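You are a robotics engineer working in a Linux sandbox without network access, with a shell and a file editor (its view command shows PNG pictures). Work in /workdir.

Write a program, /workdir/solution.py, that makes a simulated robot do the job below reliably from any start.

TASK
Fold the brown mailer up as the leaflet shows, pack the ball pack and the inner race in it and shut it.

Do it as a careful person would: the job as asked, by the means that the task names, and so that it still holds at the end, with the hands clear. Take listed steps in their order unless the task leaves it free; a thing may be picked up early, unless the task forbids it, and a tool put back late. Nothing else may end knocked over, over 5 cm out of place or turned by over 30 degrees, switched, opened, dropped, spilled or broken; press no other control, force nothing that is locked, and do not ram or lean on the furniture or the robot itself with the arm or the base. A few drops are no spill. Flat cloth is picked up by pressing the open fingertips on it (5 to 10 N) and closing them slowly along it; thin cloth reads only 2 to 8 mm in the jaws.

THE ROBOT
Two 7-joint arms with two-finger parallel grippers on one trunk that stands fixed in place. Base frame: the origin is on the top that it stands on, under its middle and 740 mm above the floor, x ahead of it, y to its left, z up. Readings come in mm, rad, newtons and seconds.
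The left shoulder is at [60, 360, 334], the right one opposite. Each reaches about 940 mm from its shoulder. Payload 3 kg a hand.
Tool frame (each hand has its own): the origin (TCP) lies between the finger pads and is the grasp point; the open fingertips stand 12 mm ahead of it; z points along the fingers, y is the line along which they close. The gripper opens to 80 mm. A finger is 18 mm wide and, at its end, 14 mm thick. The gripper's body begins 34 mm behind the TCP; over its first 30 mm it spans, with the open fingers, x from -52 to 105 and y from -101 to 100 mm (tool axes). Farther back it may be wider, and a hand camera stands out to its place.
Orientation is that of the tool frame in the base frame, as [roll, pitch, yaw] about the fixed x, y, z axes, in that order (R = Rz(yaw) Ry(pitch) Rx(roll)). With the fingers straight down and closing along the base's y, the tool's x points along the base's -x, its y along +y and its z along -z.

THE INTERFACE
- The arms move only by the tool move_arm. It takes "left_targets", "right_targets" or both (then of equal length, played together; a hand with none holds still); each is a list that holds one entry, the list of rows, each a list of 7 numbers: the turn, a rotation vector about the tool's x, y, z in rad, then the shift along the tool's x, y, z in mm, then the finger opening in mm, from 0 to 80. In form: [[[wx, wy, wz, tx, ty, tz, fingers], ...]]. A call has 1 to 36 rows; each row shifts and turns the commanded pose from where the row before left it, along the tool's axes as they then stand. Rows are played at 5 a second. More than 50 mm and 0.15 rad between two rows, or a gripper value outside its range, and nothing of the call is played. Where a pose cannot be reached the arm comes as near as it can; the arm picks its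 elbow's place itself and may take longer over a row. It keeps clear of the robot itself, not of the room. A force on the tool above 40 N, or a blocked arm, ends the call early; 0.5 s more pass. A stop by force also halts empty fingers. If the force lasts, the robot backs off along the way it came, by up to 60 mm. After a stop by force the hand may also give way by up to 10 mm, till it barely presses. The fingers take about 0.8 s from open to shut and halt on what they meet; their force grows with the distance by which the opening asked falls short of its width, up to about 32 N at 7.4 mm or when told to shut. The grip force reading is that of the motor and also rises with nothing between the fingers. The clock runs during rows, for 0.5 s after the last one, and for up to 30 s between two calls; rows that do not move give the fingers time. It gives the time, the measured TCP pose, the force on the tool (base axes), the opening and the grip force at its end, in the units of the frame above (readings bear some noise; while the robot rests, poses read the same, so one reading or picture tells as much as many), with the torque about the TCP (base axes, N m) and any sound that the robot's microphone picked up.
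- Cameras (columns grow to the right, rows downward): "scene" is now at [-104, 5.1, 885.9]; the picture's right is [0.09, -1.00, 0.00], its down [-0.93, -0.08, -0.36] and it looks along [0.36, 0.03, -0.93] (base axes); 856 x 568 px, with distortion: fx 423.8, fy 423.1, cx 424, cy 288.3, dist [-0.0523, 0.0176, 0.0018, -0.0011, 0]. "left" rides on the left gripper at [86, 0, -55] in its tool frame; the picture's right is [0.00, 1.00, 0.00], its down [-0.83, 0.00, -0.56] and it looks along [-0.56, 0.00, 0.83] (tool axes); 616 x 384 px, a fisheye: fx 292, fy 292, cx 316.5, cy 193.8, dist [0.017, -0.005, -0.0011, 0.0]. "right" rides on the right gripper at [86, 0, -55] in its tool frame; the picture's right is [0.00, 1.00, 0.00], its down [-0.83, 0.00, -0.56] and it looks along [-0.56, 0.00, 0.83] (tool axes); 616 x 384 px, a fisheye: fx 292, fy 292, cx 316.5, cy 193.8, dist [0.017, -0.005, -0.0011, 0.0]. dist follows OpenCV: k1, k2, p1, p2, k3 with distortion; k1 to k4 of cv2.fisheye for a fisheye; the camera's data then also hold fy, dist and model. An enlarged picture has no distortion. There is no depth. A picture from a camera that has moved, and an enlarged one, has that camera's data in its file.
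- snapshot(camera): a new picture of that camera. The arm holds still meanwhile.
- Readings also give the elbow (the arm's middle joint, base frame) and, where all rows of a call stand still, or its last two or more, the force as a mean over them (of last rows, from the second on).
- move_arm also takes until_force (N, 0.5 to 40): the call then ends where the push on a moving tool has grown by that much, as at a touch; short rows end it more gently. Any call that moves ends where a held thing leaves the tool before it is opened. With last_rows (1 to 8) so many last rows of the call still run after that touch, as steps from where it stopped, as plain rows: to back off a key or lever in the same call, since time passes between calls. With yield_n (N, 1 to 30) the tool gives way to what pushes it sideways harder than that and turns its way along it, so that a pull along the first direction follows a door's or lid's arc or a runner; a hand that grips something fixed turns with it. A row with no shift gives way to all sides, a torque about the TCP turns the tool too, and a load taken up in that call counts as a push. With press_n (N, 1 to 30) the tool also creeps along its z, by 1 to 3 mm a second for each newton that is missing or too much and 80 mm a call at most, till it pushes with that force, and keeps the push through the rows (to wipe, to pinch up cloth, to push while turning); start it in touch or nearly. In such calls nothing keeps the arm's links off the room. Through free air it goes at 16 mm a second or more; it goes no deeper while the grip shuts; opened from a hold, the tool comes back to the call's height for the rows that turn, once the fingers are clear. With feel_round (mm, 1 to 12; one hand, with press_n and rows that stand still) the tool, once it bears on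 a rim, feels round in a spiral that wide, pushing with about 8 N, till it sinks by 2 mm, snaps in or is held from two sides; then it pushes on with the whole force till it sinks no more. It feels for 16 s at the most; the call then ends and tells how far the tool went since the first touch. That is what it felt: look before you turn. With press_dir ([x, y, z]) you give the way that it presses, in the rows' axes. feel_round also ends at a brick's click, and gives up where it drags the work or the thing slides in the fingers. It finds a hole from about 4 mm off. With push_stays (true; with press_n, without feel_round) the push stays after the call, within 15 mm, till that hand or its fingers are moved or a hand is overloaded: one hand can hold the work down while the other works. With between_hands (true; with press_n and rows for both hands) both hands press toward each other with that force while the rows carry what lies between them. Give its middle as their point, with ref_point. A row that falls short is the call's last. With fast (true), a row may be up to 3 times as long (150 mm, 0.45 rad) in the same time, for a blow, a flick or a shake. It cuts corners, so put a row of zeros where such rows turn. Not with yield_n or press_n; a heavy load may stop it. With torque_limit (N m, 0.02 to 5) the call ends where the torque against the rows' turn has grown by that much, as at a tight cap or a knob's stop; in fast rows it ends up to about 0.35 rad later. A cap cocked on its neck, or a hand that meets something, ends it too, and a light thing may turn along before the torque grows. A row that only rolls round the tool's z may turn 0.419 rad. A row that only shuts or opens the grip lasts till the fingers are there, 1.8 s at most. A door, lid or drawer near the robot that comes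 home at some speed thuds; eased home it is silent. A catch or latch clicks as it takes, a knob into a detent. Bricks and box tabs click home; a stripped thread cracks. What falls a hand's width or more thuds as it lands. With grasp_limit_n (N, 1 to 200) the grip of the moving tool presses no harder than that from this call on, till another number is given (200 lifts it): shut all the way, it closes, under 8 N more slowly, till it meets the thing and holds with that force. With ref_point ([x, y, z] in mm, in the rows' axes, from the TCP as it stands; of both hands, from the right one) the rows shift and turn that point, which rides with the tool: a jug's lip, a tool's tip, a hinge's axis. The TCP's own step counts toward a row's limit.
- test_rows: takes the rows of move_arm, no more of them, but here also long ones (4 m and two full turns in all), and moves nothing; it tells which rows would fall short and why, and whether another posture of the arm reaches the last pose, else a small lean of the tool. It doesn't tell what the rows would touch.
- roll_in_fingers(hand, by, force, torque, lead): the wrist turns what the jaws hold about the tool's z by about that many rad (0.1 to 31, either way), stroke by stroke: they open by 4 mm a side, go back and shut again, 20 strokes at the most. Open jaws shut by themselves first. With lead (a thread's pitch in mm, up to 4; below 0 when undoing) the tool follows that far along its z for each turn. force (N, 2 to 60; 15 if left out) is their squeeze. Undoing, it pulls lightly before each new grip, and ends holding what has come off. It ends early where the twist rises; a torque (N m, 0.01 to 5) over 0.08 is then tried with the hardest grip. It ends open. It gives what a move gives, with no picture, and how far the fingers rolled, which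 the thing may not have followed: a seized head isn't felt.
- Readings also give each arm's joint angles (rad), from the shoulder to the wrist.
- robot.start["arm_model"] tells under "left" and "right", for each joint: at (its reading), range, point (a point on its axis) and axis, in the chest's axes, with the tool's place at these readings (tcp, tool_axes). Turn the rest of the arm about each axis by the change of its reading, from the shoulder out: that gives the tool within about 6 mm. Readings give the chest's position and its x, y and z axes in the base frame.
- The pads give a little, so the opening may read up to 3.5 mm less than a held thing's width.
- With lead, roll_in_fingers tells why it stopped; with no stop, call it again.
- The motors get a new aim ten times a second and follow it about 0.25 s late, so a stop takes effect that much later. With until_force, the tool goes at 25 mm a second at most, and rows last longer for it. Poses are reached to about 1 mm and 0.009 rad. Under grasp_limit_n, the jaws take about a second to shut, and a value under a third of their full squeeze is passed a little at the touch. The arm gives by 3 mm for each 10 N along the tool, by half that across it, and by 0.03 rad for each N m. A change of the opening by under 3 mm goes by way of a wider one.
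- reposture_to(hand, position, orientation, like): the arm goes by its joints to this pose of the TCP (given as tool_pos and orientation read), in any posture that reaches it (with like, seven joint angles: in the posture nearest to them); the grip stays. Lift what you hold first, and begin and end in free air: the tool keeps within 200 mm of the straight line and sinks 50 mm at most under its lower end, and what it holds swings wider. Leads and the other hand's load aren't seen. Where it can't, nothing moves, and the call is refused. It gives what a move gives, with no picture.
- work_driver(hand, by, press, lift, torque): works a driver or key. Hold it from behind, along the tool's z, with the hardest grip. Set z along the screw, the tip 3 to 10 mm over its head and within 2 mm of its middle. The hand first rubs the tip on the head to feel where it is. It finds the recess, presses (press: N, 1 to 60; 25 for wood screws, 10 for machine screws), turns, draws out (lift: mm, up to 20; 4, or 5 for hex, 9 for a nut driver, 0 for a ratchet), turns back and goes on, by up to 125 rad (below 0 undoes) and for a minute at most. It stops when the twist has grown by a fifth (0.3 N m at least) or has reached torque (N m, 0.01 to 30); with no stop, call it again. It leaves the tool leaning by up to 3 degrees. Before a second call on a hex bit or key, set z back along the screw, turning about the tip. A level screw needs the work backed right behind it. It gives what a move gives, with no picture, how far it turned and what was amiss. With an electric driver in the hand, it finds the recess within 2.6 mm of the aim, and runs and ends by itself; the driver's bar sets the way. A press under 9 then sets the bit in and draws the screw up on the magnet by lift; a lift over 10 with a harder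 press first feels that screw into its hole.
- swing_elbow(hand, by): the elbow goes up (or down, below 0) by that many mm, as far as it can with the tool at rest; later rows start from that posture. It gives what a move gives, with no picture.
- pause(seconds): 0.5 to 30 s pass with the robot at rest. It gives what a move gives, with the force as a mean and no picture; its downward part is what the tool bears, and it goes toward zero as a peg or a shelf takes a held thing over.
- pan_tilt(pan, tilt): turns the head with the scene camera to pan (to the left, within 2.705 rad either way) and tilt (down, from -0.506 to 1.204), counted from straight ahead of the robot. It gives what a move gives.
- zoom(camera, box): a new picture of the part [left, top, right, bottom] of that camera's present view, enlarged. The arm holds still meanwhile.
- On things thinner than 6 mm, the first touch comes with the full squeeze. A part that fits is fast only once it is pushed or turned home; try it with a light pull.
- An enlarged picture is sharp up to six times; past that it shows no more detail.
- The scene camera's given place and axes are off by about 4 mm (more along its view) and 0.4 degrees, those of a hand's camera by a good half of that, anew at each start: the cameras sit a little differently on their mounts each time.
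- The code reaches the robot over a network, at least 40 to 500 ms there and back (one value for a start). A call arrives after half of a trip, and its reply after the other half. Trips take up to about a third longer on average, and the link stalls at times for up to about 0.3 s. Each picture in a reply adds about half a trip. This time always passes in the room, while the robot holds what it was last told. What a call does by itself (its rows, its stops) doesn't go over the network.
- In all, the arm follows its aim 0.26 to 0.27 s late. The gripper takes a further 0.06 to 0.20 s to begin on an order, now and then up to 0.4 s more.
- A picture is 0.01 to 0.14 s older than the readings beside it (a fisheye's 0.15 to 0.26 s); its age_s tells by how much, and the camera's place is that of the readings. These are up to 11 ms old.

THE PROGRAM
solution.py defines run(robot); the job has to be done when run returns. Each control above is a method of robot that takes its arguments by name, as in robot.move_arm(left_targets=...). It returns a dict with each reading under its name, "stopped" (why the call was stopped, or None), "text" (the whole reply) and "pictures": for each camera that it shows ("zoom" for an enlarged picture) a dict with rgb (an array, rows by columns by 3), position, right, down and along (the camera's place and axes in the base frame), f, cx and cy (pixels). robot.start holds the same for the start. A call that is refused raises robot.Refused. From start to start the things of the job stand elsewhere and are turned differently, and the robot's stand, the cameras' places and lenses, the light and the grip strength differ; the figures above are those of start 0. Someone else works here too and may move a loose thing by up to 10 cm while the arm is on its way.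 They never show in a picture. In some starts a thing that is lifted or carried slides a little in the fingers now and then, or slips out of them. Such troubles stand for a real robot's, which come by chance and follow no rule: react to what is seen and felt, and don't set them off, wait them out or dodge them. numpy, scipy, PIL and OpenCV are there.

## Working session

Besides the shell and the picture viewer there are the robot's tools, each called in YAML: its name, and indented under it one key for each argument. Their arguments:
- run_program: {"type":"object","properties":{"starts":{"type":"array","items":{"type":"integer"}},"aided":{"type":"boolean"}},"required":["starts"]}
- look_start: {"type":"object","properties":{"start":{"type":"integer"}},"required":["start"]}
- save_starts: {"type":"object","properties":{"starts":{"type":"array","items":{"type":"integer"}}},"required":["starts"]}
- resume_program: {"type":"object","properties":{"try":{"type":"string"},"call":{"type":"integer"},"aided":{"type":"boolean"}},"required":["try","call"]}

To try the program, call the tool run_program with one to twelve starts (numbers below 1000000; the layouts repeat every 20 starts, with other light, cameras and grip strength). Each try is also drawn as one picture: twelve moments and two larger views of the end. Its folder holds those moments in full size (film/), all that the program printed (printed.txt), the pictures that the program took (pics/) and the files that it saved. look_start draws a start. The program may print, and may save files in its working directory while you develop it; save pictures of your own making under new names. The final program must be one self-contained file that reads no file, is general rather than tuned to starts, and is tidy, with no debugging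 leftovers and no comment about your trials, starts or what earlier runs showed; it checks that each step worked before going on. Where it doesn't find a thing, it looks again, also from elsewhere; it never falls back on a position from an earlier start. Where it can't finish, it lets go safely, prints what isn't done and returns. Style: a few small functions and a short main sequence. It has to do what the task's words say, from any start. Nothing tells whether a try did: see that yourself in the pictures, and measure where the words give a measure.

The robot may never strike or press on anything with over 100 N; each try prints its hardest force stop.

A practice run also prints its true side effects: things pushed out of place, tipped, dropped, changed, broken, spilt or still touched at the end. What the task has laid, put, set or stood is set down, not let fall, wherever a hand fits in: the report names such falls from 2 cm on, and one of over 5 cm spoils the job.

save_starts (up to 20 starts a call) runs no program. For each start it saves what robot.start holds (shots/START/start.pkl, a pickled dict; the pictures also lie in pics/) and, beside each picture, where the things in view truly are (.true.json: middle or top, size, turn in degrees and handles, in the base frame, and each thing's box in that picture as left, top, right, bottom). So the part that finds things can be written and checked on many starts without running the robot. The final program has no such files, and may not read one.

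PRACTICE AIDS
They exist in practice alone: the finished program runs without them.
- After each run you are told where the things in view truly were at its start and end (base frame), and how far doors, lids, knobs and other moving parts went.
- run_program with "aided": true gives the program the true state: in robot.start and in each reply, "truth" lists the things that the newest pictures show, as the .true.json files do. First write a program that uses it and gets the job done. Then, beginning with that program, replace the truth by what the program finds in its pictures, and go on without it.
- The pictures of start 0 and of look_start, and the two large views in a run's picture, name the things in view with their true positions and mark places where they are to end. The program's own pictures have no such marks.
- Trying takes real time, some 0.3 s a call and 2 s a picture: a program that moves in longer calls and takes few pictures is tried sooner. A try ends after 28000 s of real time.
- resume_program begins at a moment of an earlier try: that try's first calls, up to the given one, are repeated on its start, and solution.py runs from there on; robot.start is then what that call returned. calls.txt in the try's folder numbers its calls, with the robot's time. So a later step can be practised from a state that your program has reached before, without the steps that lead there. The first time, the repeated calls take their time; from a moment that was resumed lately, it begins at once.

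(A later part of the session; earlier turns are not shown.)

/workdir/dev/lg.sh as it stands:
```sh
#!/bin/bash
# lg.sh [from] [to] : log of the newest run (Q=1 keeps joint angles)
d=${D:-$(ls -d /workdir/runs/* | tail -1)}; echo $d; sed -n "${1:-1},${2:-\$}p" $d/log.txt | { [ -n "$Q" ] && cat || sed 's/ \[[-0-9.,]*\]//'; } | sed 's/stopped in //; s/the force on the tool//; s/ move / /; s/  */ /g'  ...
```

```bash
cd /workdir
for s in 21 70 32 35; do echo == $s; grep -n "roll_in\|passed its\|left the tool" runs/050_start$s/log.txt | sed 's/^[0-9]*://; s/stopped in //; s/the force on the tool//; s/ move / /; s/  */ /g; s/ (the readings are from after the stop)//' | cut -c1-250; done; D=runs/050_start27 Q=1 dev/lg.sh 39
```

```text
== 21
118 269 roll_in:201 l p[385.1,89.0,38.7] F[-1,-1,1] g36.7 r p[271.0,-17.0,39.6] F[0,1,1] g2.8 | li62 lo90 lfe90 lt90 lbe90 F90 B84 rbe-22 @352,16,2 y242 t0
119 271 roll_in:202 l p[390.0,97.5,40.2] F[-7,-1,16]T1.35 g9.8 r p[270.8,-17.2,39.6] F[4,3,-4]T0.18 g2.9 | li111 lo90 lfe90 lt69 lbe90 F89 B84 rbe-22 @352,16,2 y242 t0
120 272 roll_in:203 l p[389.2,96.2,39.9] F[6,7,8]T0.33 g9.7 r p[269.8,-18.5,39.6] F[-4,-4,3] g2.8 | li110 lo90 lfe90 lt70 lbe90 F89 B84 rbe-22 @351,14,2 y242 t0
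121 276 roll_in:204 l p[390.1,95.8,34.5] F[2,6,20]T0.21 g9.2 r p[270.1,-18.1,39.6] F[-3,-2,3]T0.28 g2.8 heard: click, click | lo90 li99 lfe90 lt81 lbe90 F90 B84 rbe-22 @352,15,2 y242 t0
122 277 roll_in:205 l p[390.1,95.8,34.4] F[4,5,18]T0.47 g9.1 r p[270.2,-18.1,39.7] F[-3,-4,3]T0.27 g2.8 | lo90 li98 lfe90 lt82 lbe90 F90 B84 rbe-22 @352,15,2 y242 t0
123 280 roll_in:206 l p[390.7,97.1,34.7] F[-1,0,0] g24.2 r p[271.0,-17.1,39.6] F[1,1,0]T0.20 g2.8 | li98 lo90 lfe90 lt82 lbe90 F90 B84 rbe-21 @353,16,2 y242 t0
124 283 roll_in:207 l p[420.8,154.2,269.9] F[1,0,0] g40.6 r p[271.0,-17.1,39.6] F[0,-1,1] g2.8 | F90 rbe-21 B84 lfe90 li98 lt82 @352,16,2 y242 t0
155 354 roll_in:201 l p[271.9,17.9,38.2] F[-1,0,8]T0.19 g2.7 r p[384.5,-88.6,39.5] F[0,0,0] g36.8 | ri52 ro89 rfe90 rt98 lfe90 rbe90 li98 lo90 F89 lt82 lbe90 B89 @354,-14,2 y298 t0
156 356 roll_in:202 l p[272.8,17.8,38.4] F[1,-2,6] g2.7 r p[388.6,-94.1,40.9] F[-6,2,9]T0.50 g15.9 | ri99 ro90 rfe90 rt73 lfe90 rbe90 li98 lo90 F89 lt82 lbe90 @354,-14,2 y298 t0
157 357 roll_in:203 l p[272.6,18.6,38.5] F[1,-1,5] g2.7 r p[388.6,-93.5,41.0] F[0,-4,10]T0.35 g15.3 | ri100 ro90 rfe90 rt72 lfe90 rbe90 li98 lo90 F89 lt82 lbe90 @354,-13,2 y298 t0
158 361 roll_in:204 l p[272.1,18.9,38.5] F[0,1,7]T0.20 g2.7 r p[389.9,-95.2,34.8] F[0,-2,18] g9.6 heard: click, click | ro90 ri98 rfe90 rt82 lfe90 rbe90 li98 lo90 F89 lt82 lbe90 @354,-13,2 y298 t0
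159 362 roll_in:205 l p[272.1,18.9,38.4] F[2,-1,1]T0.21 g2.7 r p[390.0,-95.3,34.7] F[-2,-1,20]T0.35 g9.5 | ro90 ri98 rfe90 rt82 lfe90 rbe90 li98 lo90 F89 lt82 lbe90 @354,-13,2 y298 t0
160 365 roll_in:206 l p[272.2,18.7,38.4] F[-1,0,7] g2.7 r p[390.0,-95.7,34.8] F[1,0,0] g24.3 | ro90 ri97 rfe90 rt82 lfe90 rbe90 li98 lo90 F89 lt82 lbe90 @354,-13,2 y298 t0
161 368 roll_in:207 l p[272.1,18.6,38.4] F[-1,1,6]T0.17 g2.7 r p[422.8,-157.2,266.7] F[0,1,0] g40.4 | lfe90 li98 lo90 F89 lt82 lbe90 B89 rfe90 ri97 @354,-13,2 y298 t0
177 392 carry:258 r p[318.0,-225.7,46.7] F[0,1,0] g0.0 row 9 (right hand): the held thing left the tool; the commanded | ro90 rt82 ri97 rbe90 F89 B89 li98 lt82 @326,0,2 y270 t0
233 500 fold_flap:161 l p[437.6,61.4,126.1] F[2,0,0] g5.9 r p[281.8,6.6,40.1] F[-1,-1,1]T0.29 g2.7 row 6 (left hand): the held thing left the tool; the commanded p | lw167 F90 ro90 lt81 rt83 li98 lo90 B90 rw72 @350,14,2 y242 t0
267 566 shut_lid:314 r p[324.4,-1.4,151.2] F[0,0,2]T0.15 g47.2 row 5 (right hand): passed its limit at 48 | T138 L18 lw93 rw72 rt95 lt81 B91 F90 li98 ri85 ro90 lo90 @324,-9,2 y1 t0
276 583 shut_lid:314 r p[324.8,0.8,151.8] F[1,1,2] g44.4 row 6 (right hand): passed its limit at 45 | T138 L18 lw93 rw72 rt95 lt81 B91 F89 li98 ri85 ro90 lo90 @324,-6,2 y1 t0
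280 590 shut_lid:314 r p[322.8,25.9,163.6] F[-2,0,0] g30.8 row 6 (right hand): the held thing left the tool; the commanded | T129 L13 lw93 rw72 rt95 lt81 B91 F89 li98 ri85 ro90 lo90 @322,13,3 y0 t1
== 70
20 34 carry:254 r p[74.6,-213.1,17.8] F[-1,1,0] g79.8 row 5 (right hand): passed its limit at 40 | @232,9,2 y88 t0
126 293 roll_in:201 l p[384.5,89.6,39.9] F[-2,-1,2] g36.8 r p[270.9,-15.2,37.8] F[1,1,1]T0.23 g2.8 | li77 lo88 lfe89 lt76 lbe89 F90 B83 rbe-21 @351,15,2 y242 t0
127 295 roll_in:202 l p[387.8,95.7,39.4] F[0,0,6]T0.24 g9.9 r p[270.4,-16.1,37.7] F[-2,-2,6]T0.46 g2.8 | li111 lo90 lfe90 lt69 lbe90 F90 B83 rbe-21 @351,14,2 y242 t0
128 296 roll_in:203 l p[387.7,94.8,39.5] F[4,6,7]T0.67 g9.3 r p[270.1,-16.6,37.6] F[-2,-4,3] g2.8 | li112 lo90 lfe90 lt68 lbe90 F90 B83 rbe-21 @350,13,2 y242 t0
129 299 roll_in:204 l p[389.2,95.9,35.3] F[-5,2,22]T0.16 g9.4 r p[270.8,-16.0,37.6] F[-1,-2,4] g2.8 | li104 lo90 lfe90 lt76 lbe90 F90 B83 rbe-21 @351,14,2 y242 t0
130 301 roll_in:205 l p[389.4,95.8,35.1] F[-4,3,21]T0.46 g8.9 r p[270.8,-15.9,37.6] F[-1,-1,6]T0.23 g2.8 | lo90 li103 lfe90 lt78 lbe90 F90 B83 rbe-21 @351,14,2 y242 t0
131 304 roll_in:206 l p[389.2,95.9,35.4] F[0,0,0] g23.9 r p[270.8,-16.0,37.5] F[-1,-1,4] g2.8 | lo90 li102 lfe90 lt77 lbe90 F90 B83 rbe-21 @351,14,2 y242 t0
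132 306 roll_in:207 l p[420.8,155.7,271.5] F[1,0,0] g40.1 r p[270.7,-15.9,37.5] F[-3,-1,5]T0.23 g2.8 | F90 B83 rbe-21 lfe90 li103 lt76 lo90 lbe90 @351,14,2 y242 t0
163 380 roll_in:201 l p[271.9,16.5,39.6] F[1,-1,1]T0.21 g2.5 r p[384.7,-89.2,39.4] F[0,1,2] g36.5 | ri53 ro90 rfe90 rt99 rbe90 li105 lo90 F89 lt74 B89 @352,-14,2 y298 t0
164 382 roll_in:202 l p[271.9,16.8,39.6] F[0,0,3]T0.15 g2.5 r p[388.8,-96.0,40.9] F[-2,1,8]T0.19 g10.0 | ri109 ro90 rfe90 rt71 rbe90 li105 lo90 F89 lt74 B89 @353,-14,2 y298 t0
165 383 roll_in:203 l p[271.1,17.4,39.6] F[-1,2,-2]T0.21 g2.5 r p[388.4,-94.9,41.0] F[2,-3,11]T0.66 g9.4 | ri109 ro90 rfe90 rt71 rbe90 li105 lo90 F89 lt74 B89 @352,-13,2 y298 t0
166 387 roll_in:204 l p[271.9,16.7,39.5] F[1,-1,2] g2.5 r p[390.1,-95.6,34.8] F[-3,1,19] g9.4 heard: click, click | ro90 ri99 rfe90 rt82 rbe90 li106 lo90 F89 lt74 B88 @353,-13,2 y298 t0
167 389 roll_in:205 l p[271.9,16.7,39.5] F[1,0,3]T0.35 g2.5 r p[390.1,-95.5,34.7] F[-4,0,20]T0.36 g9.3 | ro90 ri98 rfe90 rt82 rbe90 li106 lo90 F89 lt74 B88 @353,-13,2 y298 t0
168 391 roll_in:206 l p[271.7,16.7,39.5] F[0,0,0] g2.5 r p[389.9,-95.5,34.9] F[0,0,0] g24.1 | ro90 ri97 rfe90 rt82 rbe90 li106 lo90 F89 lt74 B88 @353,-13,2 y298 t0
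169 393 roll_in:207 l p[271.6,16.8,39.5] F[0,0,1] g2.5 r p[419.2,-156.2,271.6] F[-1,0,0] g40.2 | li106 lo90 F89 lt74 B88 rfe90 ri97 rt82 ro90 @353,-13,2 y298 t0
217 479 fold_flap:161 l p[282.8,-4.8,39.0] F[-1,2,3] g2.6 r p[437.1,-59.4,127.9] F[0,-1,0] g5.6 row 6 (right hand): the held thing left the tool; the commanded | rw169 F90 li107 lo90 lt72 rt82 ri97 ro90 B91 @353,-15,2 y298 t0
218 481 fold_flap:161 l p[283.1,-5.0,39.0] F[1,1,1] g2.6 r p[437.8,-59.3,126.8] F[-1,-1,1] g5.7 row 5 (right hand): the held thing left the tool; the commanded | rw169 F90 li107 lo90 lt72 rt82 ri97 ro90 B91 @353,-15,2 y298 t0
242 528 fold_flap:161 l p[438.0,60.6,126.4] F[0,-1,1] g4.6 r p[283.5,6.5,38.3] F[-2,0,2]T0.18 g2.5 row 7 (left hand): the held thing left the tool; the commanded p | lw172 F90 ro90 rt82 li64 lt44 lo50 B90 rw66 @353,16,2 y242 t0
== 32
118 266 roll_in:201 l p[383.7,89.3,39.6] F[0,0,2] g36.5 r p[269.4,-17.1,38.1] F[0,1,3]T0.23 g2.6 | li84 lo90 lt71 lfe90 lbe90 F90 B82 rbe-21 @349,14,2 y243 t0
119 268 roll_in:202 l p[387.9,95.2,39.2] F[-1,-2,1]T0.38 g9.5 r p[269.7,-17.1,38.1] F[0,1,3] g2.6 | li112 lo90 lfe90 lt68 lbe90 F90 B83 rbe-21 @350,14,2 y242 t0
120 269 roll_in:203 l p[387.5,93.5,39.4] F[3,5,5]T0.55 g9.1 r p[268.8,-18.1,38.1] F[-2,-2,4] g2.6 | li112 lo90 lfe90 lt68 lbe90 F90 B83 rbe-21 @349,12,2 y242 t0
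121 273 roll_in:204 l p[389.2,94.6,35.6] F[-4,2,22]T0.29 g9.3 r p[269.7,-16.9,38.1] F[-1,0,5]T0.55 g2.6 | li108 lo90 lfe90 lt72 lbe90 F90 B83 rbe-21 @350,13,2 y242 t0
122 274 roll_in:205 l p[389.3,94.5,35.6] F[-2,2,24]T0.32 g8.8 r p[269.7,-17.0,38.1] F[1,0,3]T0.28 g2.6 | li108 lo90 lfe90 lt72 lbe90 F90 B83 rbe-21 @350,13,2 y242 t0
123 277 roll_in:206 l p[389.1,94.4,35.8] F[1,0,0] g23.9 r p[269.4,-17.2,38.0] F[1,0,2] g2.6 | lo90 li107 lfe90 lt72 lbe90 F90 B83 rbe-21 @349,13,2 y242 t0
124 279 roll_in:207 l p[418.6,156.4,274.6] F[1,0,0] g40.0 r p[269.4,-17.2,38.0] F[-1,-1,3]T0.19 g2.6 | F90 B83 rbe-21 lfe90 li107 lt72 lo90 @349,13,2 y242 t0
134 295 grip_front_w:93 l p[327.9,94.0,58.3] F[1,0,3] g56.6 row 9 (left hand): passed its limit at 46 | lfe83 F48 li72 lo48 lt37 lbe81 B82 @364,8,8 y247 t7
135 298 grip_front_w:93 l p[329.3,93.2,55.7] F[0,0,2] g56.2 row 13 (left hand): passed its limit at 45 | lfe81 F44 li72 lo45 lt42 lbe81 B82 @365,6,8 y246 t7
== 35
52 112 raise_front_:68 l p[336.8,-31.1,17.2] F[-1,1,3] g59.4 r p[420.4,-62.9,57.0] F[1,-1,-1] g0.1 row 26 (left hand): passed its limit at 40 | F72 @324,10,2 y90 t1
116 300 roll_in:201 l p[383.3,89.7,39.9] F[0,-1,1] g36.5 r p[270.6,-15.2,39.9] F[0,1,4]T0.19 g2.9 | li76 lo90 lfe90 lt77 lbe90 F90 B83 rbe-21 @351,15,2 y242 t0
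117 302 roll_in:202 l p[388.3,96.0,39.7] F[1,-2,3]T0.21 g9.5 r p[270.5,-15.6,39.8] F[-1,-2,4]T0.16 g2.9 | li111 lo90 lfe90 lt69 lbe90 F90 B83 rbe-21 @351,14,2 y242 t0
118 304 roll_in:203 l p[388.1,95.3,39.7] F[2,4,4]T0.49 g9.4 r p[270.1,-16.3,40.0] F[-2,-4,4]T0.30 g2.9 | li111 lo90 lfe90 lt69 lbe90 F90 B83 rbe-21 @351,14,2 y242 t0
119 308 roll_in:204 l p[389.4,96.0,35.2] F[-2,2,17] g9.4 r p[270.8,-15.5,39.9] F[0,0,2]T0.22 g2.9 | lo90 li102 lfe90 lt78 lbe90 F90 B83 rbe-21 @351,14,2 y242 t0
120 310 roll_in:205 l p[389.4,96.0,34.9] F[-1,1,19] g9.3 r p[270.6,-15.4,39.9] F[-1,0,4]T0.23 g2.9 | lo90 li100 lfe90 lt80 lbe90 F90 B83 rbe-21 @351,14,2 y242 t0
121 313 roll_in:206 l p[389.3,96.0,35.1] F[0,0,0] g24.0 r p[270.7,-15.5,39.9] F[-1,0,3]T0.17 g2.9 heard: click, click | lo90 li100 lfe90 lt79 lbe90 F90 B83 rbe-21 @351,14,2 y242 t0
122 316 roll_in:207 l p[420.0,157.2,270.2] F[0,0,-1] g40.2 r p[270.7,-15.4,39.8] F[-1,1,4]T0.22 g2.9 | F90 B83 rbe-21 lfe90 li100 lt79 @351,14,2 y242 t0
147 377 fold_flap:161 l p[270.9,16.3,39.4] F[0,0,1] g2.7 r p[440.2,-67.8,43.8] F[0,0,0] g11.7 row 7 (right hand): the held thing left the tool; the commanded | rbe158 lfe90 li100 lo90 F89 lt79 rfe84 B91 lbe90 @351,-14,2 y298 t0
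154 400 roll_in:201 l p[271.6,16.8,39.5] F[1,-2,1]T0.18 g2.7 r p[384.3,-89.4,39.6] F[-1,1,1] g36.0 | ri55 ro89 rfe89 rt98 lfe90 rbe90 li100 lo90 F89 lt79 lbe90 B90 @352,-13,2 y298 t0
155 402 roll_in:202 l p[272.4,16.3,39.4] F[3,-4,0]T0.20 g2.7 r p[387.7,-93.6,41.3] F[-5,5,9]T0.52 g15.6 | ri99 ro90 rfe90 rt73 lfe90 rbe90 li100 lo90 F89 lt79 lbe90 @353,-14,2 y298 t0
156 405 roll_in:203 l p[271.1,17.9,39.6] F[-2,2,1]T0.19 g2.7 r p[388.0,-94.1,41.5] F[0,-5,10]T0.38 g9.6 | ri111 ro90 rfe90 rt69 lfe90 rbe90 li100 lo90 F89 lt79 lbe90 @352,-12,2 y298 t0
157 408 roll_in:204 l p[271.9,16.9,39.5] F[1,-1,0]T0.17 g2.7 r p[390.0,-94.9,34.7] F[-1,-1,18] g9.5 heard: click, click | ro90 ri98 rfe90 rt82 lfe90 rbe90 li100 lo90 F89 lt79 lbe90 @352,-13,2 y298 t0
158 410 roll_in:205 l p[271.8,17.0,39.5] F[2,-2,0]T0.21 g2.7 r p[390.0,-94.9,34.7] F[-2,-2,21]T0.42 g9.4 | ro90 ri98 rfe90 rt82 lfe90 rbe90 li100 lo90 F89 lt79 lbe90 @352,-13,2 y298 t0
159 413 roll_in:206 l p[271.6,17.1,39.5] F[1,0,0]T0.16 g2.7 r p[389.9,-94.8,34.8] F[-1,0,1] g24.1 | ro90 ri97 rfe90 rt82 lfe90 rbe90 li100 lo90 F89 lt79 lbe90 @352,-12,2 y298 t0
160 416 roll_in:207 l p[271.4,17.1,39.5] F[0,0,1]T0.17 g2.7 r p[420.8,-155.2,271.3] F[0,0,0] g40.3 | lfe90 li100 lo90 F89 lt79 lbe90 B90 rfe90 ri97 rt82 @352,-13,2 y298 t0
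208 518 fold_flap:161 l p[282.8,-5.5,39.1] F[0,0,1]T0.31 g2.6 r p[438.0,-61.5,126.6] F[0,1,0] g6.6 row 6 (right hand): the held thing left the tool; the commanded | rw166 F90 lo90 lt78 rt82 ri97 ro90 B90 @351,-15,2 y298 t0
232 571 fold_flap:161 l p[438.1,59.6,127.5] F[-2,-1,-1] g6.5 r p[282.8,5.4,39.5] F[2,0,-1]T0.27 g2.7 row 6 (left hand): the held thing left the tool; the commanded p | lw167 F90 lt78 li101 lo90 B90 @352,14,2 y242 t0
266 647 shut_lid:314 r p[324.6,4.5,152.0] F[0,-4,16]T0.45 g41.8 row 4 (right hand): passed its limit at 45 | T140 L18 lw95 rw76 lt78 rt95 B91 F89 li101 ri85 ro90 lo90 @324,-4,2 y2 t0
276 667 shut_lid:314 r p[324.3,6.6,151.0] F[0,0,3] g51.3 row 3 (right hand): passed its limit at 42 | T135 L16 lw95 rw76 lt78 rt95 B91 F89 li101 ri85 ro90 lo90 @324,-1,2 y1 t0
287 691 shut_lid:314 r p[326.1,-7.4,128.9] F[0,3,10]T0.62 g29.1 row 4 (right hand): passed its limit at 52 | T172 L22 lw95 rw74 B91 lt78 rt95 F89 li101 ri85 ro90 lo90 @326,-33,2 y1 t0
runs/050_start27
39 74 nudge:22 l p[291.0,-215.6,15.6] F[-1,-1,3] g0.0 | @330,-36,2 y96 t0
40 76 nudge:23 l p[361.0,-216.0,185.7] F[0,1,1] g0.0 left hand out of reach, approached as far as the arm can: row 6 (row 6: the arm would meet the other arm; short by 20.0 mm and 0.0 rad) | @330,-36,2 y96 t0
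41 0 snap | @330,-36,2 y96 t0
42 0 zoom 1.96 times; it has an f, cx and cy of its own | @330,-36,2 y96 t0
```

```bash
cd /workdir; for d in runs/050_start21 runs/050_start70 runs/050_start32 runs/050_start35 runs/046_start0 runs/046_start3 runs/046_start6 runs/046_start10; do echo -n "$d: "; python - $d <<'E'
import sys,re
last=None
for l in open(sys.argv[1]+'/log.txt'):
    m=re.search(r' B(\d+)',l.split('|')[-1]); w=l.split()
    if 'roll_in' in l: break
    if m and m[1]!=last: print('%s:%s'%(w[3].replace('raise_back_w','rb').replace('fold_flap','ff') if len(w)>3 else '',m[1]),end=' '); last=m[1]
print()
E
done; sed -n 139,151p dev/job.py | cut -c1-130;  sed -n 158,164p dev/job.py | cut -c1-150; D=runs/050_start32 dev/lg.sh 78 92
```

```text
runs/050_start21: rb:135:32 rb:138:130 rb:138:129 rb:140:153 rb:141:125 rb:142:89 grip_front_w:94:85 slide:104:84 ff:160:83 ff:159:94 ff:160:88 ff:161:95 ff:162:86 raise_side:192:85 raise_side:194:83 
runs/050_start70: rb:135:32 hold_down:46:31 rb:138:128 rb:140:153 rb:141:124 rb:142:89 grip_front_w:94:85 grip_front_w:96:84 slide:104:83 ff:161:82 ff:159:92 ff:160:88 ff:161:93 ff:162:85 raise_side:193:84 raise_side:194:82 
runs/050_start32: rb:135:32 rb:138:128 rb:138:129 rb:140:153 rb:141:124 rb:142:89 lift_off:52:88 grip_front_w:94:85 slide:104:84 ff:159:83 ff:161:82 ff:159:92 ff:160:87 ff:161:90 ff:162:85 fold_ears:169:84 raise_side:194:82 
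runs/050_start35: rb:135:32 rb:138:128 rb:140:152 rb:141:124 rb:142:89 grip_front_w:94:86 slide:104:84 ff:161:83 ff:159:92 ff:160:89 ff:161:92 ff:162:85 raise_side:194:82 
runs/046_start0: rb:135:32 rb:138:129 rb:140:153 rb:141:125 rb:142:89 grip_front_w:94:85 slide:104:84 ff:161:83 ff:159:92 ff:160:88 ff:161:93 ff:162:85 raise_side:193:84 
runs/046_start3: rb:135:32 rb:138:129 rb:140:153 rb:141:123 rb:142:89 grip_front_w:94:85 slide:104:83 ff:162:82 ff:159:92 ff:160:88 ff:161:92 ff:162:85 raise_side:193:84 raise_side:194:83 
runs/046_start6: rb:135:32 lift_off:52:31 rb:138:128 rb:140:153 rb:141:125 rb:142:89 grip_front_w:94:86 grip_front_w:96:85 ff:159:84 ff:159:92 ff:160:90 ff:161:93 ff:162:87 raise_side:194:82 
runs/046_start10: rb:135:32 lift_off:52:31 rb:138:128 rb:140:152 rb:141:124 rb:142:88 grip_front_w:94:85 slide:104:83 ff:161:82 ff:159:94 ff:160:89 ff:161:95 ff:162:86 raise_side:193:85 raise_side:194:84 
    flat = [behind(130 + 1.5 * k, 57 - k / 10, 15) for k in range(25)]
    arms.go(LEFT, *flat, *flat[-1:] * 11)
    arms.go(LEFT, behind(140, 57, 15), behind(128, 57, 15), step=2)
    arms.go(LEFT, *over[:9:-1], step=12)
    arms.go(LEFT, arms.shifted(LEFT, 30, 15, 0), arms.shifted(LEFT, 60, 15, 110))
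    lift_off(arms, RIGHT)


def station(eyes, side):
    return Place(eyes.edge - 48, 15 * side, -28 * side)


def fold_flap(arms, hand, box, end, crease, height, roll, gap):
    arms.go(hand, at(-52, 100), at(-52, 70), at(-50, 40))
    arms.go(hand, at(0, 40), at(33, 37), at(36, 20), at(35, 8), step=9)
    arms.go(hand, at(20, 8, 28, roll), at(3, 8, 66, roll), at(3, 8, 66, roll), at(3, -14.5, 66, roll), step=9)
    arms.go(hand, *[at(3, -14.5, opening, roll) for opening in (55, 44, 33, 24, gap, gap, gap)])
    arms.go(hand, at(3, -14.5, 30, roll), at(3, -14.5, 50, roll), at(3, 30, 50, roll), at(3, 100, 0, roll), step=20)


runs/050_start32
78 154 raise_back_w:134 l p[496.9,184.3,-24.9] F[0,1,0] g0.0 r p[279.6,61.3,15.2] F[-2,-4,14] g60.1 | F54 @304,51,2 y271 t0
79 161 raise_back_w:135 l p[492.1,178.5,61.5] F[1,0,-1] g0.0 r p[280.2,61.1,15.3] F[-1,-3,14] g60.2 | F54 B32 @305,51,2 y271 t0
80 162 lift_off:52 r p[278.2,60.3,123.8] F[0,0,0] g60.1 | F54 B32 @305,51,2 y271 t0
81 166 repo hold_down:44 r p[307.0,-147.0,144.7] F[1,0,0] g60.1 | B32 @305,51,2 y271 t0
82 167 hold_down:45 r p[307.6,-146.7,21.5] F[-1,0,-1] g71.9 | B32 @305,51,2 y271 t0
83 169 hold_down:46 r p[307.9,-147.7,15.4] F[1,0,1] g71.9 row 8 (right hand): changed by as much as | B32 @305,51,2 y271 t0
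84 172 hold_down:47 r p[308.0,-147.7,15.1] F[-2,-4,24]T0.17 g71.6 | B32 @305,51,2 y271 t0
85 180 raise_back_w:138 l p[329.0,72.4,67.4] F[1,2,0] g0.0 r p[308.1,-147.4,15.1] F[-2,-4,25] g71.5 | B128 L3 F54 @304,52,2 y271 t0
86 181 raise_back_w:138 l p[340.6,60.0,53.0] F[0,1,2] g0.0 r p[308.1,-147.4,15.1] F[-1,-3,23]T0.19 g71.5 | B129 F54 @304,52,2 y271 t0
87 189 raise_back_w:140 l p[316.4,57.7,38.1] F[9,-7,17] g0.0 r p[307.7,-146.6,15.2] F[-3,-1,24]T0.53 g71.5 | B153 F53 rbe-42 lbe-42 @300,52,2 y272 t0
88 194 raise_back_w:141 l p[341.1,59.6,54.5] F[2,-1,1] g0.0 r p[307.7,-146.5,15.2] F[-2,-1,24]T0.51 g71.6 | B124 rbe-21 lbe-21 F53 @299,52,2 y272 t0
89 200 raise_back_w:142 l p[422.3,179.0,120.9] F[0,0,0] g0.0 r p[307.8,-146.5,15.2] F[-2,-1,24]T0.42 g71.6 | lbe-21 rbe-21 B89 @300,52,2 y272 t0
90 202 raise_back_w:143 l p[484.2,195.1,231.7] F[0,0,0] g0.0 r p[307.8,-146.5,15.2] F[-1,-2,24]T0.37 g71.6 | rbe-21 B89 F53 lbe-21 @300,52,2 y272 t0
91 203 lift_off:52 r p[307.4,-148.6,121.6] F[0,1,0] g72.0 | rbe-21 B88 F53 lbe-21 @300,52,2 y272 t0
92 206 repo rest:8 l p[540.2,290.5,330.0] F[-1,0,0] g0.0 | rbe-21 B88 F53 lbe-21 @300,52,2 y272 t0
```

```bash
cd /workdir; f(){ D=runs/050_start$1 dev/lg.sh $2 $3 | sed -E 's/ (li|lo|lt|ro|lfe|rfe|lbe|rbe)[0-9]+//g; s/ [lr] p\[2[78][0-9.]*,-?[0-9.]*,(3[789]|40)\.[0-9]\] F\[[-0-9,]*\](T[0-9.]*)? g2\.[0-9]//' | grep -v "snap\|zoom" | cut -c1-170; }; f 35 203 290
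```

```text
runs/050_start35
203 506 repo fold_wing:173 r p[545.5,-155.4,190.2] F[0,0,0] g50.5 | F89 B90 ri97 rt82 @352,-15,2 y298 t0
204 507 fold_flap:158 r p[508.0,-84.0,127.6] F[0,0,0] g0.0 | F89 B90 rt82 ri97 @352,-15,2 y298 t0
205 510 fold_flap:159 r p[449.8,-113.6,125.2] F[2,1,-2] g0.0 | rw23 F90 rt82 ri97 B91 L7 @351,-17,2 y296 t1
206 512 fold_flap:159 r p[420.6,-95.3,125.9] F[2,-1,-1] g0.0 | rw82 F91 rt82 ri97 L4 B91 @352,-15,3 y297 t1
207 514 fold_flap:160 r p[436.7,-61.5,126.7] F[1,-1,-1] g65.7 | rw116 F90 rt82 ri97 B91 @352,-14,2 y298 t0
208 518 fold_flap:161 r p[438.0,-61.5,126.6] F[0,1,0] g6.6 row 6 (right hand): the held thing left the tool; the commanded | rw166 F90 rt82 ri97 B90 @351,-15,2 y298 t0
209 520 fold_flap:161 r p[436.8,-61.6,126.7] F[3,-1,0] g5.5 | rw170 F90 rt82 ri97 B90 @352,-15,2 y298 t0
210 523 fold_flap:162 r p[482.3,-146.2,126.5] F[0,-1,0] g11.9 | F90 rw95 rt82 B90 ri97 @352,-15,2 y298 t0
211 524 fold_flap:162 r p[491.2,-161.8,127.1] F[-1,-1,0] g0.0 | F90 rw95 B90 rt82 ri97 @352,-15,2 y298 t0
212 526 fold_wing:175 r p[489.5,-162.4,197.9] F[0,0,0] g0.0 | F90 B90 ri97 rw95 rt82 @352,-15,2 y298 t0
213 528 repo rest:8 r p[539.6,-290.4,329.6] F[0,0,-1] g0.0 | F90 B90 ri97 rt82 rw95 @352,-15,2 y298 t0
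214 530 let_go:111 l p[283.1,-6.7,40.0] F[0,0,0] g39.7 | F90 B90 ri97 rt82 rw95 @352,-15,2 y298 t0
215 532 let_go:112 l p[282.7,-6.8,130.9] F[0,0,0] g39.7 | F90 rw95 B90 rt82 ri97 @352,-15,2 y298 t0
216 535 l p[406.9,10.5,320.9] F[-1,-1,1] g39.7 | rw95 rt82 B90 ri97 F90 @352,-15,2 y298 t0
217 539 repo rest:8 l p[540.1,289.7,330.1] F[1,0,0] g39.7 | rw95 rt82 ri97 B90 @352,-15,2 y298 t0
220 544 repo grip_front_w:92 r p[320.5,-76.8,274.3] F[0,0,0] g0.0 | rw95 rt82 F90 ri97 B90 @352,-15,2 y298 t0
221 547 grip_front_w:93 r p[319.8,-78.2,39.7] F[0,-1,1] g56.1 | F90 ri97 rt82 B90 rw69 @353,-15,2 y298 t0
222 549 grip_front_w:94 r p[319.8,-78.2,40.0] F[0,-2,0]T0.26 g2.7 | F89 ri97 rt82 B90 rw70 @352,-16,2 y298 t0
223 550 grip_front_w:96 r p[319.8,-78.2,40.0] F[0,0,0]T0.18 g2.7 | F89 ri97 rt82 B90 rw70 @352,-16,2 y298 t0
224 554 slide:104 | F89 ri97 rt82 B90 rw70 @354,15,2 y242 t0
227 559 repo fold_wing:173 l p[545.6,156.0,189.7] F[0,0,0] g39.7 | F89 B90 @353,15,2 y242 t0
228 561 fold_flap:158 l p[510.0,82.6,125.9] F[0,0,0] g0.2 | F89 B90 @353,15,2 y242 t0
229 563 fold_flap:159 l p[449.6,112.6,127.2] F[3,-1,-2] g0.2 r p[281.9,6.4,40.0] F[-4,0,8]T0.56 g3.0 | lw25 F90 B91 L5 @351,18,2 y244 t1
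230 565 fold_flap:159 l p[419.3,92.8,127.0] F[3,1,-1] g0.2 | lw86 F90 L5 B91 @353,15,2 y242 t0
231 568 fold_flap:160 l p[436.9,59.4,127.1] F[0,2,1] g66.4 | lw117 F90 B91 @353,14,2 y241 t0
232 571 fold_flap:161 l p[438.1,59.6,127.5] F[-2,-1,-1] g6.5 row 6 (left hand): the held thing left the tool; the commanded p | lw167 F90 B90 @352,14,2 y242 t0
233 573 fold_flap:161 l p[437.5,60.4,127.0] F[2,1,2] g6.1 | lw168 F90 B90 @352,14,2 y242 t0
234 576 fold_flap:162 l p[481.6,145.2,125.3] F[-1,0,0] g12.5 | F90 lw95 B90 @353,14,2 y242 t0
235 578 fold_flap:162 l p[489.8,160.4,126.0] F[1,0,0] g0.0 | F90 lw95 B90 @353,14,2 y242 t0
236 580 fold_wing:175 l p[489.8,159.7,197.3] F[0,0,0] g0.0 | F90 B90 lw95 @353,14,2 y242 t0
237 582 repo rest:8 l p[539.6,289.9,329.7] F[0,0,1] g0.0 | F90 B90 lw95 @353,14,2 y242 t0
238 590 slide:104 r p[361.4,-55.9,40.1] F[0,0,1] g2.7 | F89 B90 lw95 @322,1,2 y0 t0
239 592 let_go:111 r p[362.7,-55.1,42.2] F[0,0,0] g39.5 | F89 B90 lw95 @322,1,2 y0 t0
240 593 let_go:112 r p[361.4,-55.6,132.6] F[1,0,0] g39.5 | F89 lw95 B90 @322,1,2 y0 t0
241 596 r p[322.8,59.4,318.8] F[0,0,1] g39.5 | lw95 B90 F89 @322,1,2 y0 t0
242 600 repo rest:8 r p[540.1,-290.0,329.7] F[0,-1,0] g39.5 | B90 F89 lw95 @322,1,2 y0 t0
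245 604 repo crease_tuck:291 r p[321.7,57.3,295.5] F[1,0,0] g39.5 | lw95 rw76 rt82 B90 ri97 @322,1,2 y0 t0
246 606 crease_tuck:292 r p[320.5,59.1,224.1] F[0,0,0] g49.5 | lw95 rw76 B90 rt82 ri97 @322,1,2 y0 t0
247 608 crease_tuck:293 r p[320.7,59.0,224.4] F[0,-1,-1] g2.6 | lw95 rw76 B90 rt82 ri97 @322,1,2 y0 t0
248 610 crease_tuck:295 r p[321.9,32.5,216.8] F[1,0,0]T0.23 g2.7 | T18 L11 lw95 rw76 rt82 B90 F89 ri97 @323,23,2 y0 t1
249 612 crease_tuck:295 r p[321.3,12.9,193.3] F[-1,-1,0]T0.19 g2.7 | T56 L11 lw95 rw76 rt82 F89 B90 ri97 @322,26,2 y0 t1
250 614 crease_tuck:295 r p[321.7,9.7,178.1] F[0,0,0]T0.19 g2.7 | T74 L12 lw95 rw76 rt82 F89 B90 ri97 @322,26,2 y0 t1
251 616 crease_tuck:295 r p[322.0,21.1,207.6] F[-1,1,0] g2.6 | T40 L9 lw95 rw76 rt82 B91 F89 ri97 @322,25,3 y0 t1
252 618 crease_tuck:295 r p[322.2,24.9,211.7] F[0,0,0] g2.6 | T34 L8 lw95 rw76 rt82 B91 F89 ri97 @322,24,3 y1 t1
253 620 crease_tuck:296 r p[322.2,24.8,211.6] F[0,-1,0] g39.4 | T35 lw95 rw76 rt82 B91 F89 ri97 @323,24,2 y1 t0
254 621 crease_tuck:297 r p[322.3,-17.6,254.6] F[0,-1,0] g39.4 | T35 lw95 rw76 rt82 F89 ri97 B91 @323,24,2 y1 t0
255 625 repo rest:8 r p[539.7,-290.6,330.5] F[0,0,0] g39.4 | rw76 T35 rt82 ri97 B91 lw95 F89 @323,24,2 y1 t0
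258 631 repo shut_lid:311 r p[321.3,109.6,293.6] F[-1,0,0] g39.4 | T35 lw95 rw76 rt82 B91 ri97 F89 @323,24,2 y1 t0
259 632 shut_lid:312 r p[321.5,108.4,248.3] F[0,0,0] g45.7 | T35 lw95 rw76 B91 rt82 ri97 F89 @323,24,2 y1 t0
260 634 shut_lid:314 r p[322.0,94.2,226.9] F[0,0,1] g45.7 | T35 lw95 rw76 B91 rt82 ri97 F89 @323,24,2 y1 t0
261 636 shut_lid:314 r p[322.1,75.4,198.5] F[2,-1,4]T0.17 g45.7 | T71 L3 lw95 rw76 B91 rt82 ri97 F89 @323,24,2 y1 t0
262 638 shut_lid:314 r p[322.1,67.5,176.7] F[1,-1,6] g29.9 | T119 L4 lw95 rw76 B91 rt82 ri97 F89 @323,24,2 y1 t0
263 640 shut_lid:314 r p[322.8,44.9,170.2] F[1,1,3] g29.9 | T117 L11 lw95 rw76 rt82 B91 F89 ri97 @323,24,2 y1 t0
264 642 shut_lid:314 r p[322.3,25.4,161.3] F[2,3,8] g30.6 | T118 L21 lw95 rw76 rt95 B91 F89 ri85 @322,24,2 y1 t0
265 645 shut_lid:314 r p[323.1,10.4,154.2] F[1,10,24] g34.0 | T132 L22 lw95 rw76 rt96 B91 F89 ri84 @323,10,2 y1 t0
266 647 shut_lid:314 r p[324.6,4.5,152.0] F[0,-4,16]T0.45 g41.8 row 4 (right hand): passed its limit at 45 | T140 L18 lw95 rw76 rt95 B91 F89 ri85 @324,-4,2 y2 t0
267 649 shut_lid:314 r p[324.2,12.5,157.7] F[-1,-4,14] g31.3 | T143 L17 lw95 rw76 rt95 B91 F89 ri85 @324,-4,2 y2 t1
268 651 shut_lid:314 r p[324.2,21.0,161.1] F[0,-3,13] g31.3 | T142 L12 lw95 rw76 B91 rt95 F89 ri85 @324,-3,2 y2 t1
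269 653 shut_lid:314 r p[323.8,30.1,163.8] F[1,-1,10] g30.8 | T141 L8 lw95 rw76 B91 rt95 F89 ri85 @325,-3,3 y2 t2
270 655 shut_lid:314 r p[323.8,37.7,165.9] F[1,-1,6] g30.6 | T139 L4 lw95 rw76 B91 rt95 F89 ri85 @325,-2,3 y2 t2
271 657 shut_lid:314 r p[323.6,47.6,167.4] F[0,-1,3] g30.0 | T134 L3 lw95 rw76 B91 rt95 F89 ri85 @324,9,2 y1 t1
272 659 shut_lid:314 r p[323.1,56.2,171.5] F[2,-2,1] g29.8 | T124 L3 lw95 rw76 B91 rt95 F89 ri85 @323,20,2 y1 t0
273 662 shut_lid:314 r p[323.1,43.2,167.7] F[-2,0,3] g29.8 | T125 L10 lw95 rw76 rt94 B91 F89 ri85 @323,20,2 y1 t0
274 664 shut_lid:314 r p[323.9,23.2,158.0] F[0,2,4] g30.6 | T126 L22 lw95 rw76 rt95 B91 F89 ri85 @323,20,2 y1 t0
275 666 shut_lid:314 r p[324.4,9.5,152.5] F[0,10,28] g34.6 | T136 L22 lw95 rw75 rt96 B91 F89 ri84 @324,7,2 y1 t0
276 667 shut_lid:314 r p[324.3,6.6,151.0] F[0,0,3] g51.3 row 3 (right hand): passed its limit at 42 | T135 L16 lw95 rw76 rt95 B91 F89 ri85 @324,-1,2 y1 t0
277 669 shut_lid:314 r p[325.0,14.7,157.4] F[0,-4,12] g31.6 | T142 L17 lw95 rw76 rt95 B91 F89 ri85 @325,1,2 y1 t0
278 671 shut_lid:314 r p[324.8,23.3,160.9] F[0,-3,11] g31.4 | T141 L12 lw95 rw76 B91 rt95 F89 ri85 @325,2,2 y1 t0
279 674 shut_lid:314 r p[324.8,31.7,163.9] F[1,-1,7] g30.8 | T140 L7 lw95 rw76 B91 rt95 F89 ri85 @325,3,2 y1 t0
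280 676 shut_lid:314 r p[324.2,39.8,166.0] F[2,-1,2] g30.4 | T137 L4 lw95 rw76 B91 rt95 F89 ri85 @325,5,2 y1 t0
281 678 shut_lid:314 r p[323.6,48.9,168.9] F[0,-3,3] g30.0 | T129 L4 lw95 rw76 B91 rt95 F89 ri85 @324,15,2 y1 t0
282 680 shut_lid:314 r p[323.9,56.3,173.0] F[1,-1,1] g30.2 | T121 L3 lw95 rw76 B91 rt95 ri85 F89 @323,21,2 y1 t0
283 682 shut_lid:314 r p[323.0,38.9,167.2] F[2,-1,1] g30.2 | T122 L13 lw95 rw76 rt95 B91 F89 ri85 @323,21,2 y1 t0
284 684 shut_lid:314 r p[323.8,21.1,159.1] F[0,4,9] g31.5 | T124 L22 lw95 rw76 rt95 B91 F89 ri85 @323,21,2 y1 t1
285 687 shut_lid:314 r p[324.0,3.0,142.4] F[0,4,7] g31.4 | T151 L21 lw95 rw75 B91 rt95 F89 ri85 @324,-8,2 y1 t0
286 689 shut_lid:314 r p[325.9,-8.2,127.7] F[-4,5,19]T0.48 g33.5 | T162 L22 lw95 rw74 B91 rt96 F89 ri84 @326,-27,1 y1 t0
287 691 shut_lid:314 r p[326.1,-7.4,128.9] F[0,3,10]T0.62 g29.1 row 4 (right hand): passed its limit at 52 | T172 L22 lw95 rw74 B91 rt95 F89 ri85 @326,-33,2 y1 t0
```

```bash
cd /workdir; f(){ D=runs/050_start$1 dev/lg.sh $2 $3 | sed -E 's/ (li|lo|lt|ro|lfe|rfe|lbe|rbe|ri|rt)[0-9]+//g; s/ [lr] p\[2[78][0-9.]*,-?[0-9.]*,(3[789]|40)\.[0-9]\] F\[[-0-9,]*\](T[0-9.]*)? g2\.[0-9]//' | grep -v "snap\|zoom" | cut -c1-170; }; f 70 256 296
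```

```text
runs/050_start70
256 559 crease_tuck:292 r p[320.3,56.7,224.9] F[0,1,0] g49.7 | lw98 rw78 B90 F83 @320,0,2 y0 t0
257 561 crease_tuck:293 r p[320.3,56.6,224.8] F[0,0,-1] g2.5 | lw98 rw78 B90 F83 @320,0,2 y0 t0
258 563 crease_tuck:295 r p[320.6,31.0,217.6] F[1,0,0]T0.23 g2.5 | T18 L11 lw96 rw78 B90 F83 @321,23,2 y0 t1
259 565 crease_tuck:295 r p[320.7,11.2,194.1] F[0,-1,1]T0.19 g2.5 | T55 L11 lw96 rw78 F83 B91 @320,27,3 y0 t1
260 567 crease_tuck:295 r p[320.8,7.4,177.9] F[0,0,0]T0.16 g2.5 | T74 L11 lw96 rw78 F83 B91 @320,28,3 y0 t1
261 569 crease_tuck:295 r p[320.6,19.1,207.5] F[0,2,0] g2.5 | T39 L9 lw96 rw78 B91 F83 @320,26,3 y1 t1
262 570 crease_tuck:295 r p[320.3,22.3,210.8] F[-1,0,1]T0.17 g2.5 | T34 L9 lw96 rw78 B91 F83 @320,23,2 y1 t1
263 572 crease_tuck:296 r p[320.4,22.5,210.8] F[0,0,0] g39.6 | T35 lw96 rw78 B91 F83 @320,23,2 y1 t0
264 574 crease_tuck:297 r p[320.8,-18.7,254.3] F[0,1,0] g39.6 | T35 lw96 rw78 F83 B91 @320,23,2 y1 t0
265 577 repo rest:8 r p[541.0,-289.8,330.7] F[0,0,0] g39.6 | rw78 T35 B91 lw96 F83 @320,23,2 y1 t0
268 582 repo shut_lid:311 r p[319.1,109.4,293.2] F[0,0,0] g39.6 | T35 lw96 rw78 B91 F83 @320,23,2 y1 t0
269 583 shut_lid:312 r p[318.3,108.7,249.2] F[1,0,0] g45.8 | T35 lw96 rw78 B91 F83 @320,23,2 y1 t0
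270 585 shut_lid:314 r p[318.7,92.1,226.9] F[0,1,-1] g45.8 | T35 lw96 rw78 B91 F83 @320,23,2 y1 t0
271 587 shut_lid:314 r p[319.9,73.2,199.4] F[-1,-1,4]T0.20 g45.9 | T69 L3 lw96 rw78 B91 F83 @320,23,2 y1 t0
272 588 shut_lid:314 r p[320.0,66.3,176.9] F[0,-2,6] g30.4 | T118 L4 lw95 rw78 B91 F83 @320,23,2 y1 t0
273 590 shut_lid:314 r p[320.6,43.3,170.1] F[-1,-1,5] g30.2 | T117 L11 lw95 rw78 B91 F83 @320,23,2 y1 t0
274 592 shut_lid:314 r p[320.8,23.2,160.9] F[-2,2,5] g30.7 | T117 L22 lw95 rw82 B91 F83 @320,23,2 y1 t0
275 594 shut_lid:314 r p[321.2,4.3,145.7] F[-2,0,2] g30.7 | T118 L35 lw95 rw87 F83 B91 @320,23,2 y1 t0
276 596 shut_lid:314 r p[321.1,-10.3,128.1] F[-2,0,1] g31.3 | T117 L47 lw95 rw88 F83 B91 @320,24,2 y1 t0
277 598 shut_lid:314 r p[320.5,-21.1,107.0] F[1,0,2] g31.2 | T114 L60 F83 lw95 rw88 B91 @319,26,2 y1 t0
278 600 shut_lid:314 r p[320.2,-24.2,99.9] F[0,-1,1] g30.9 | T113 L64 F83 lw95 rw88 B91 @319,26,2 y1 t0
279 601 shut_lid:314 r p[319.9,-28.3,104.0] F[0,0,2] g30.3 | T99 L67 F83 lw95 rw89 B91 @318,27,2 y1 t0
280 603 shut_lid:314 r p[320.0,-28.2,106.5] F[1,0,1] g30.3 | T99 L70 F83 lw95 rw89 B91 @318,26,2 y1 t0
281 605 shut_lid:314 r p[320.5,-28.3,103.2] F[1,0,2] g30.2 | T98 L75 F83 lw95 rw89 B91 @318,26,2 y1 t0
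282 607 shut_lid:314 r p[320.3,-30.1,92.7] F[-1,0,1] g30.3 | T95 F83 L81 lw95 rw89 B91 @318,26,2 y1 t0
283 609 shut_lid:314 r p[320.4,-31.4,83.2] F[0,-1,1] g30.3 | T92 F83 L87 lw95 rw89 B91 @318,26,2 y1 t0
284 610 shut_lid:314 r p[320.3,-31.5,76.2] F[0,-2,6]T0.15 g30.2 | F83 T88 L91 lw95 rw89 B91 @318,26,2 y1 t0
285 612 shut_lid:315 r p[320.4,-31.6,88.9] F[0,-1,0] g30.5 | F83 T88 L91 lw95 rw89 B91 @318,26,2 y1 t0
286 614 shut_lid:316 r p[319.7,-32.5,258.5] F[1,0,-1] g30.5 | L91 F83 T88 lw95 rw89 B91 @318,26,2 y1 t0
287 617 repo rest:8 r p[539.4,-290.0,329.4] F[-1,0,0] g30.5 | rw89 B91 L91 F83 @318,26,2 y1 t0
288 621 paus | rw89 B91 L91 F83 @318,26,2 y1 t0
```

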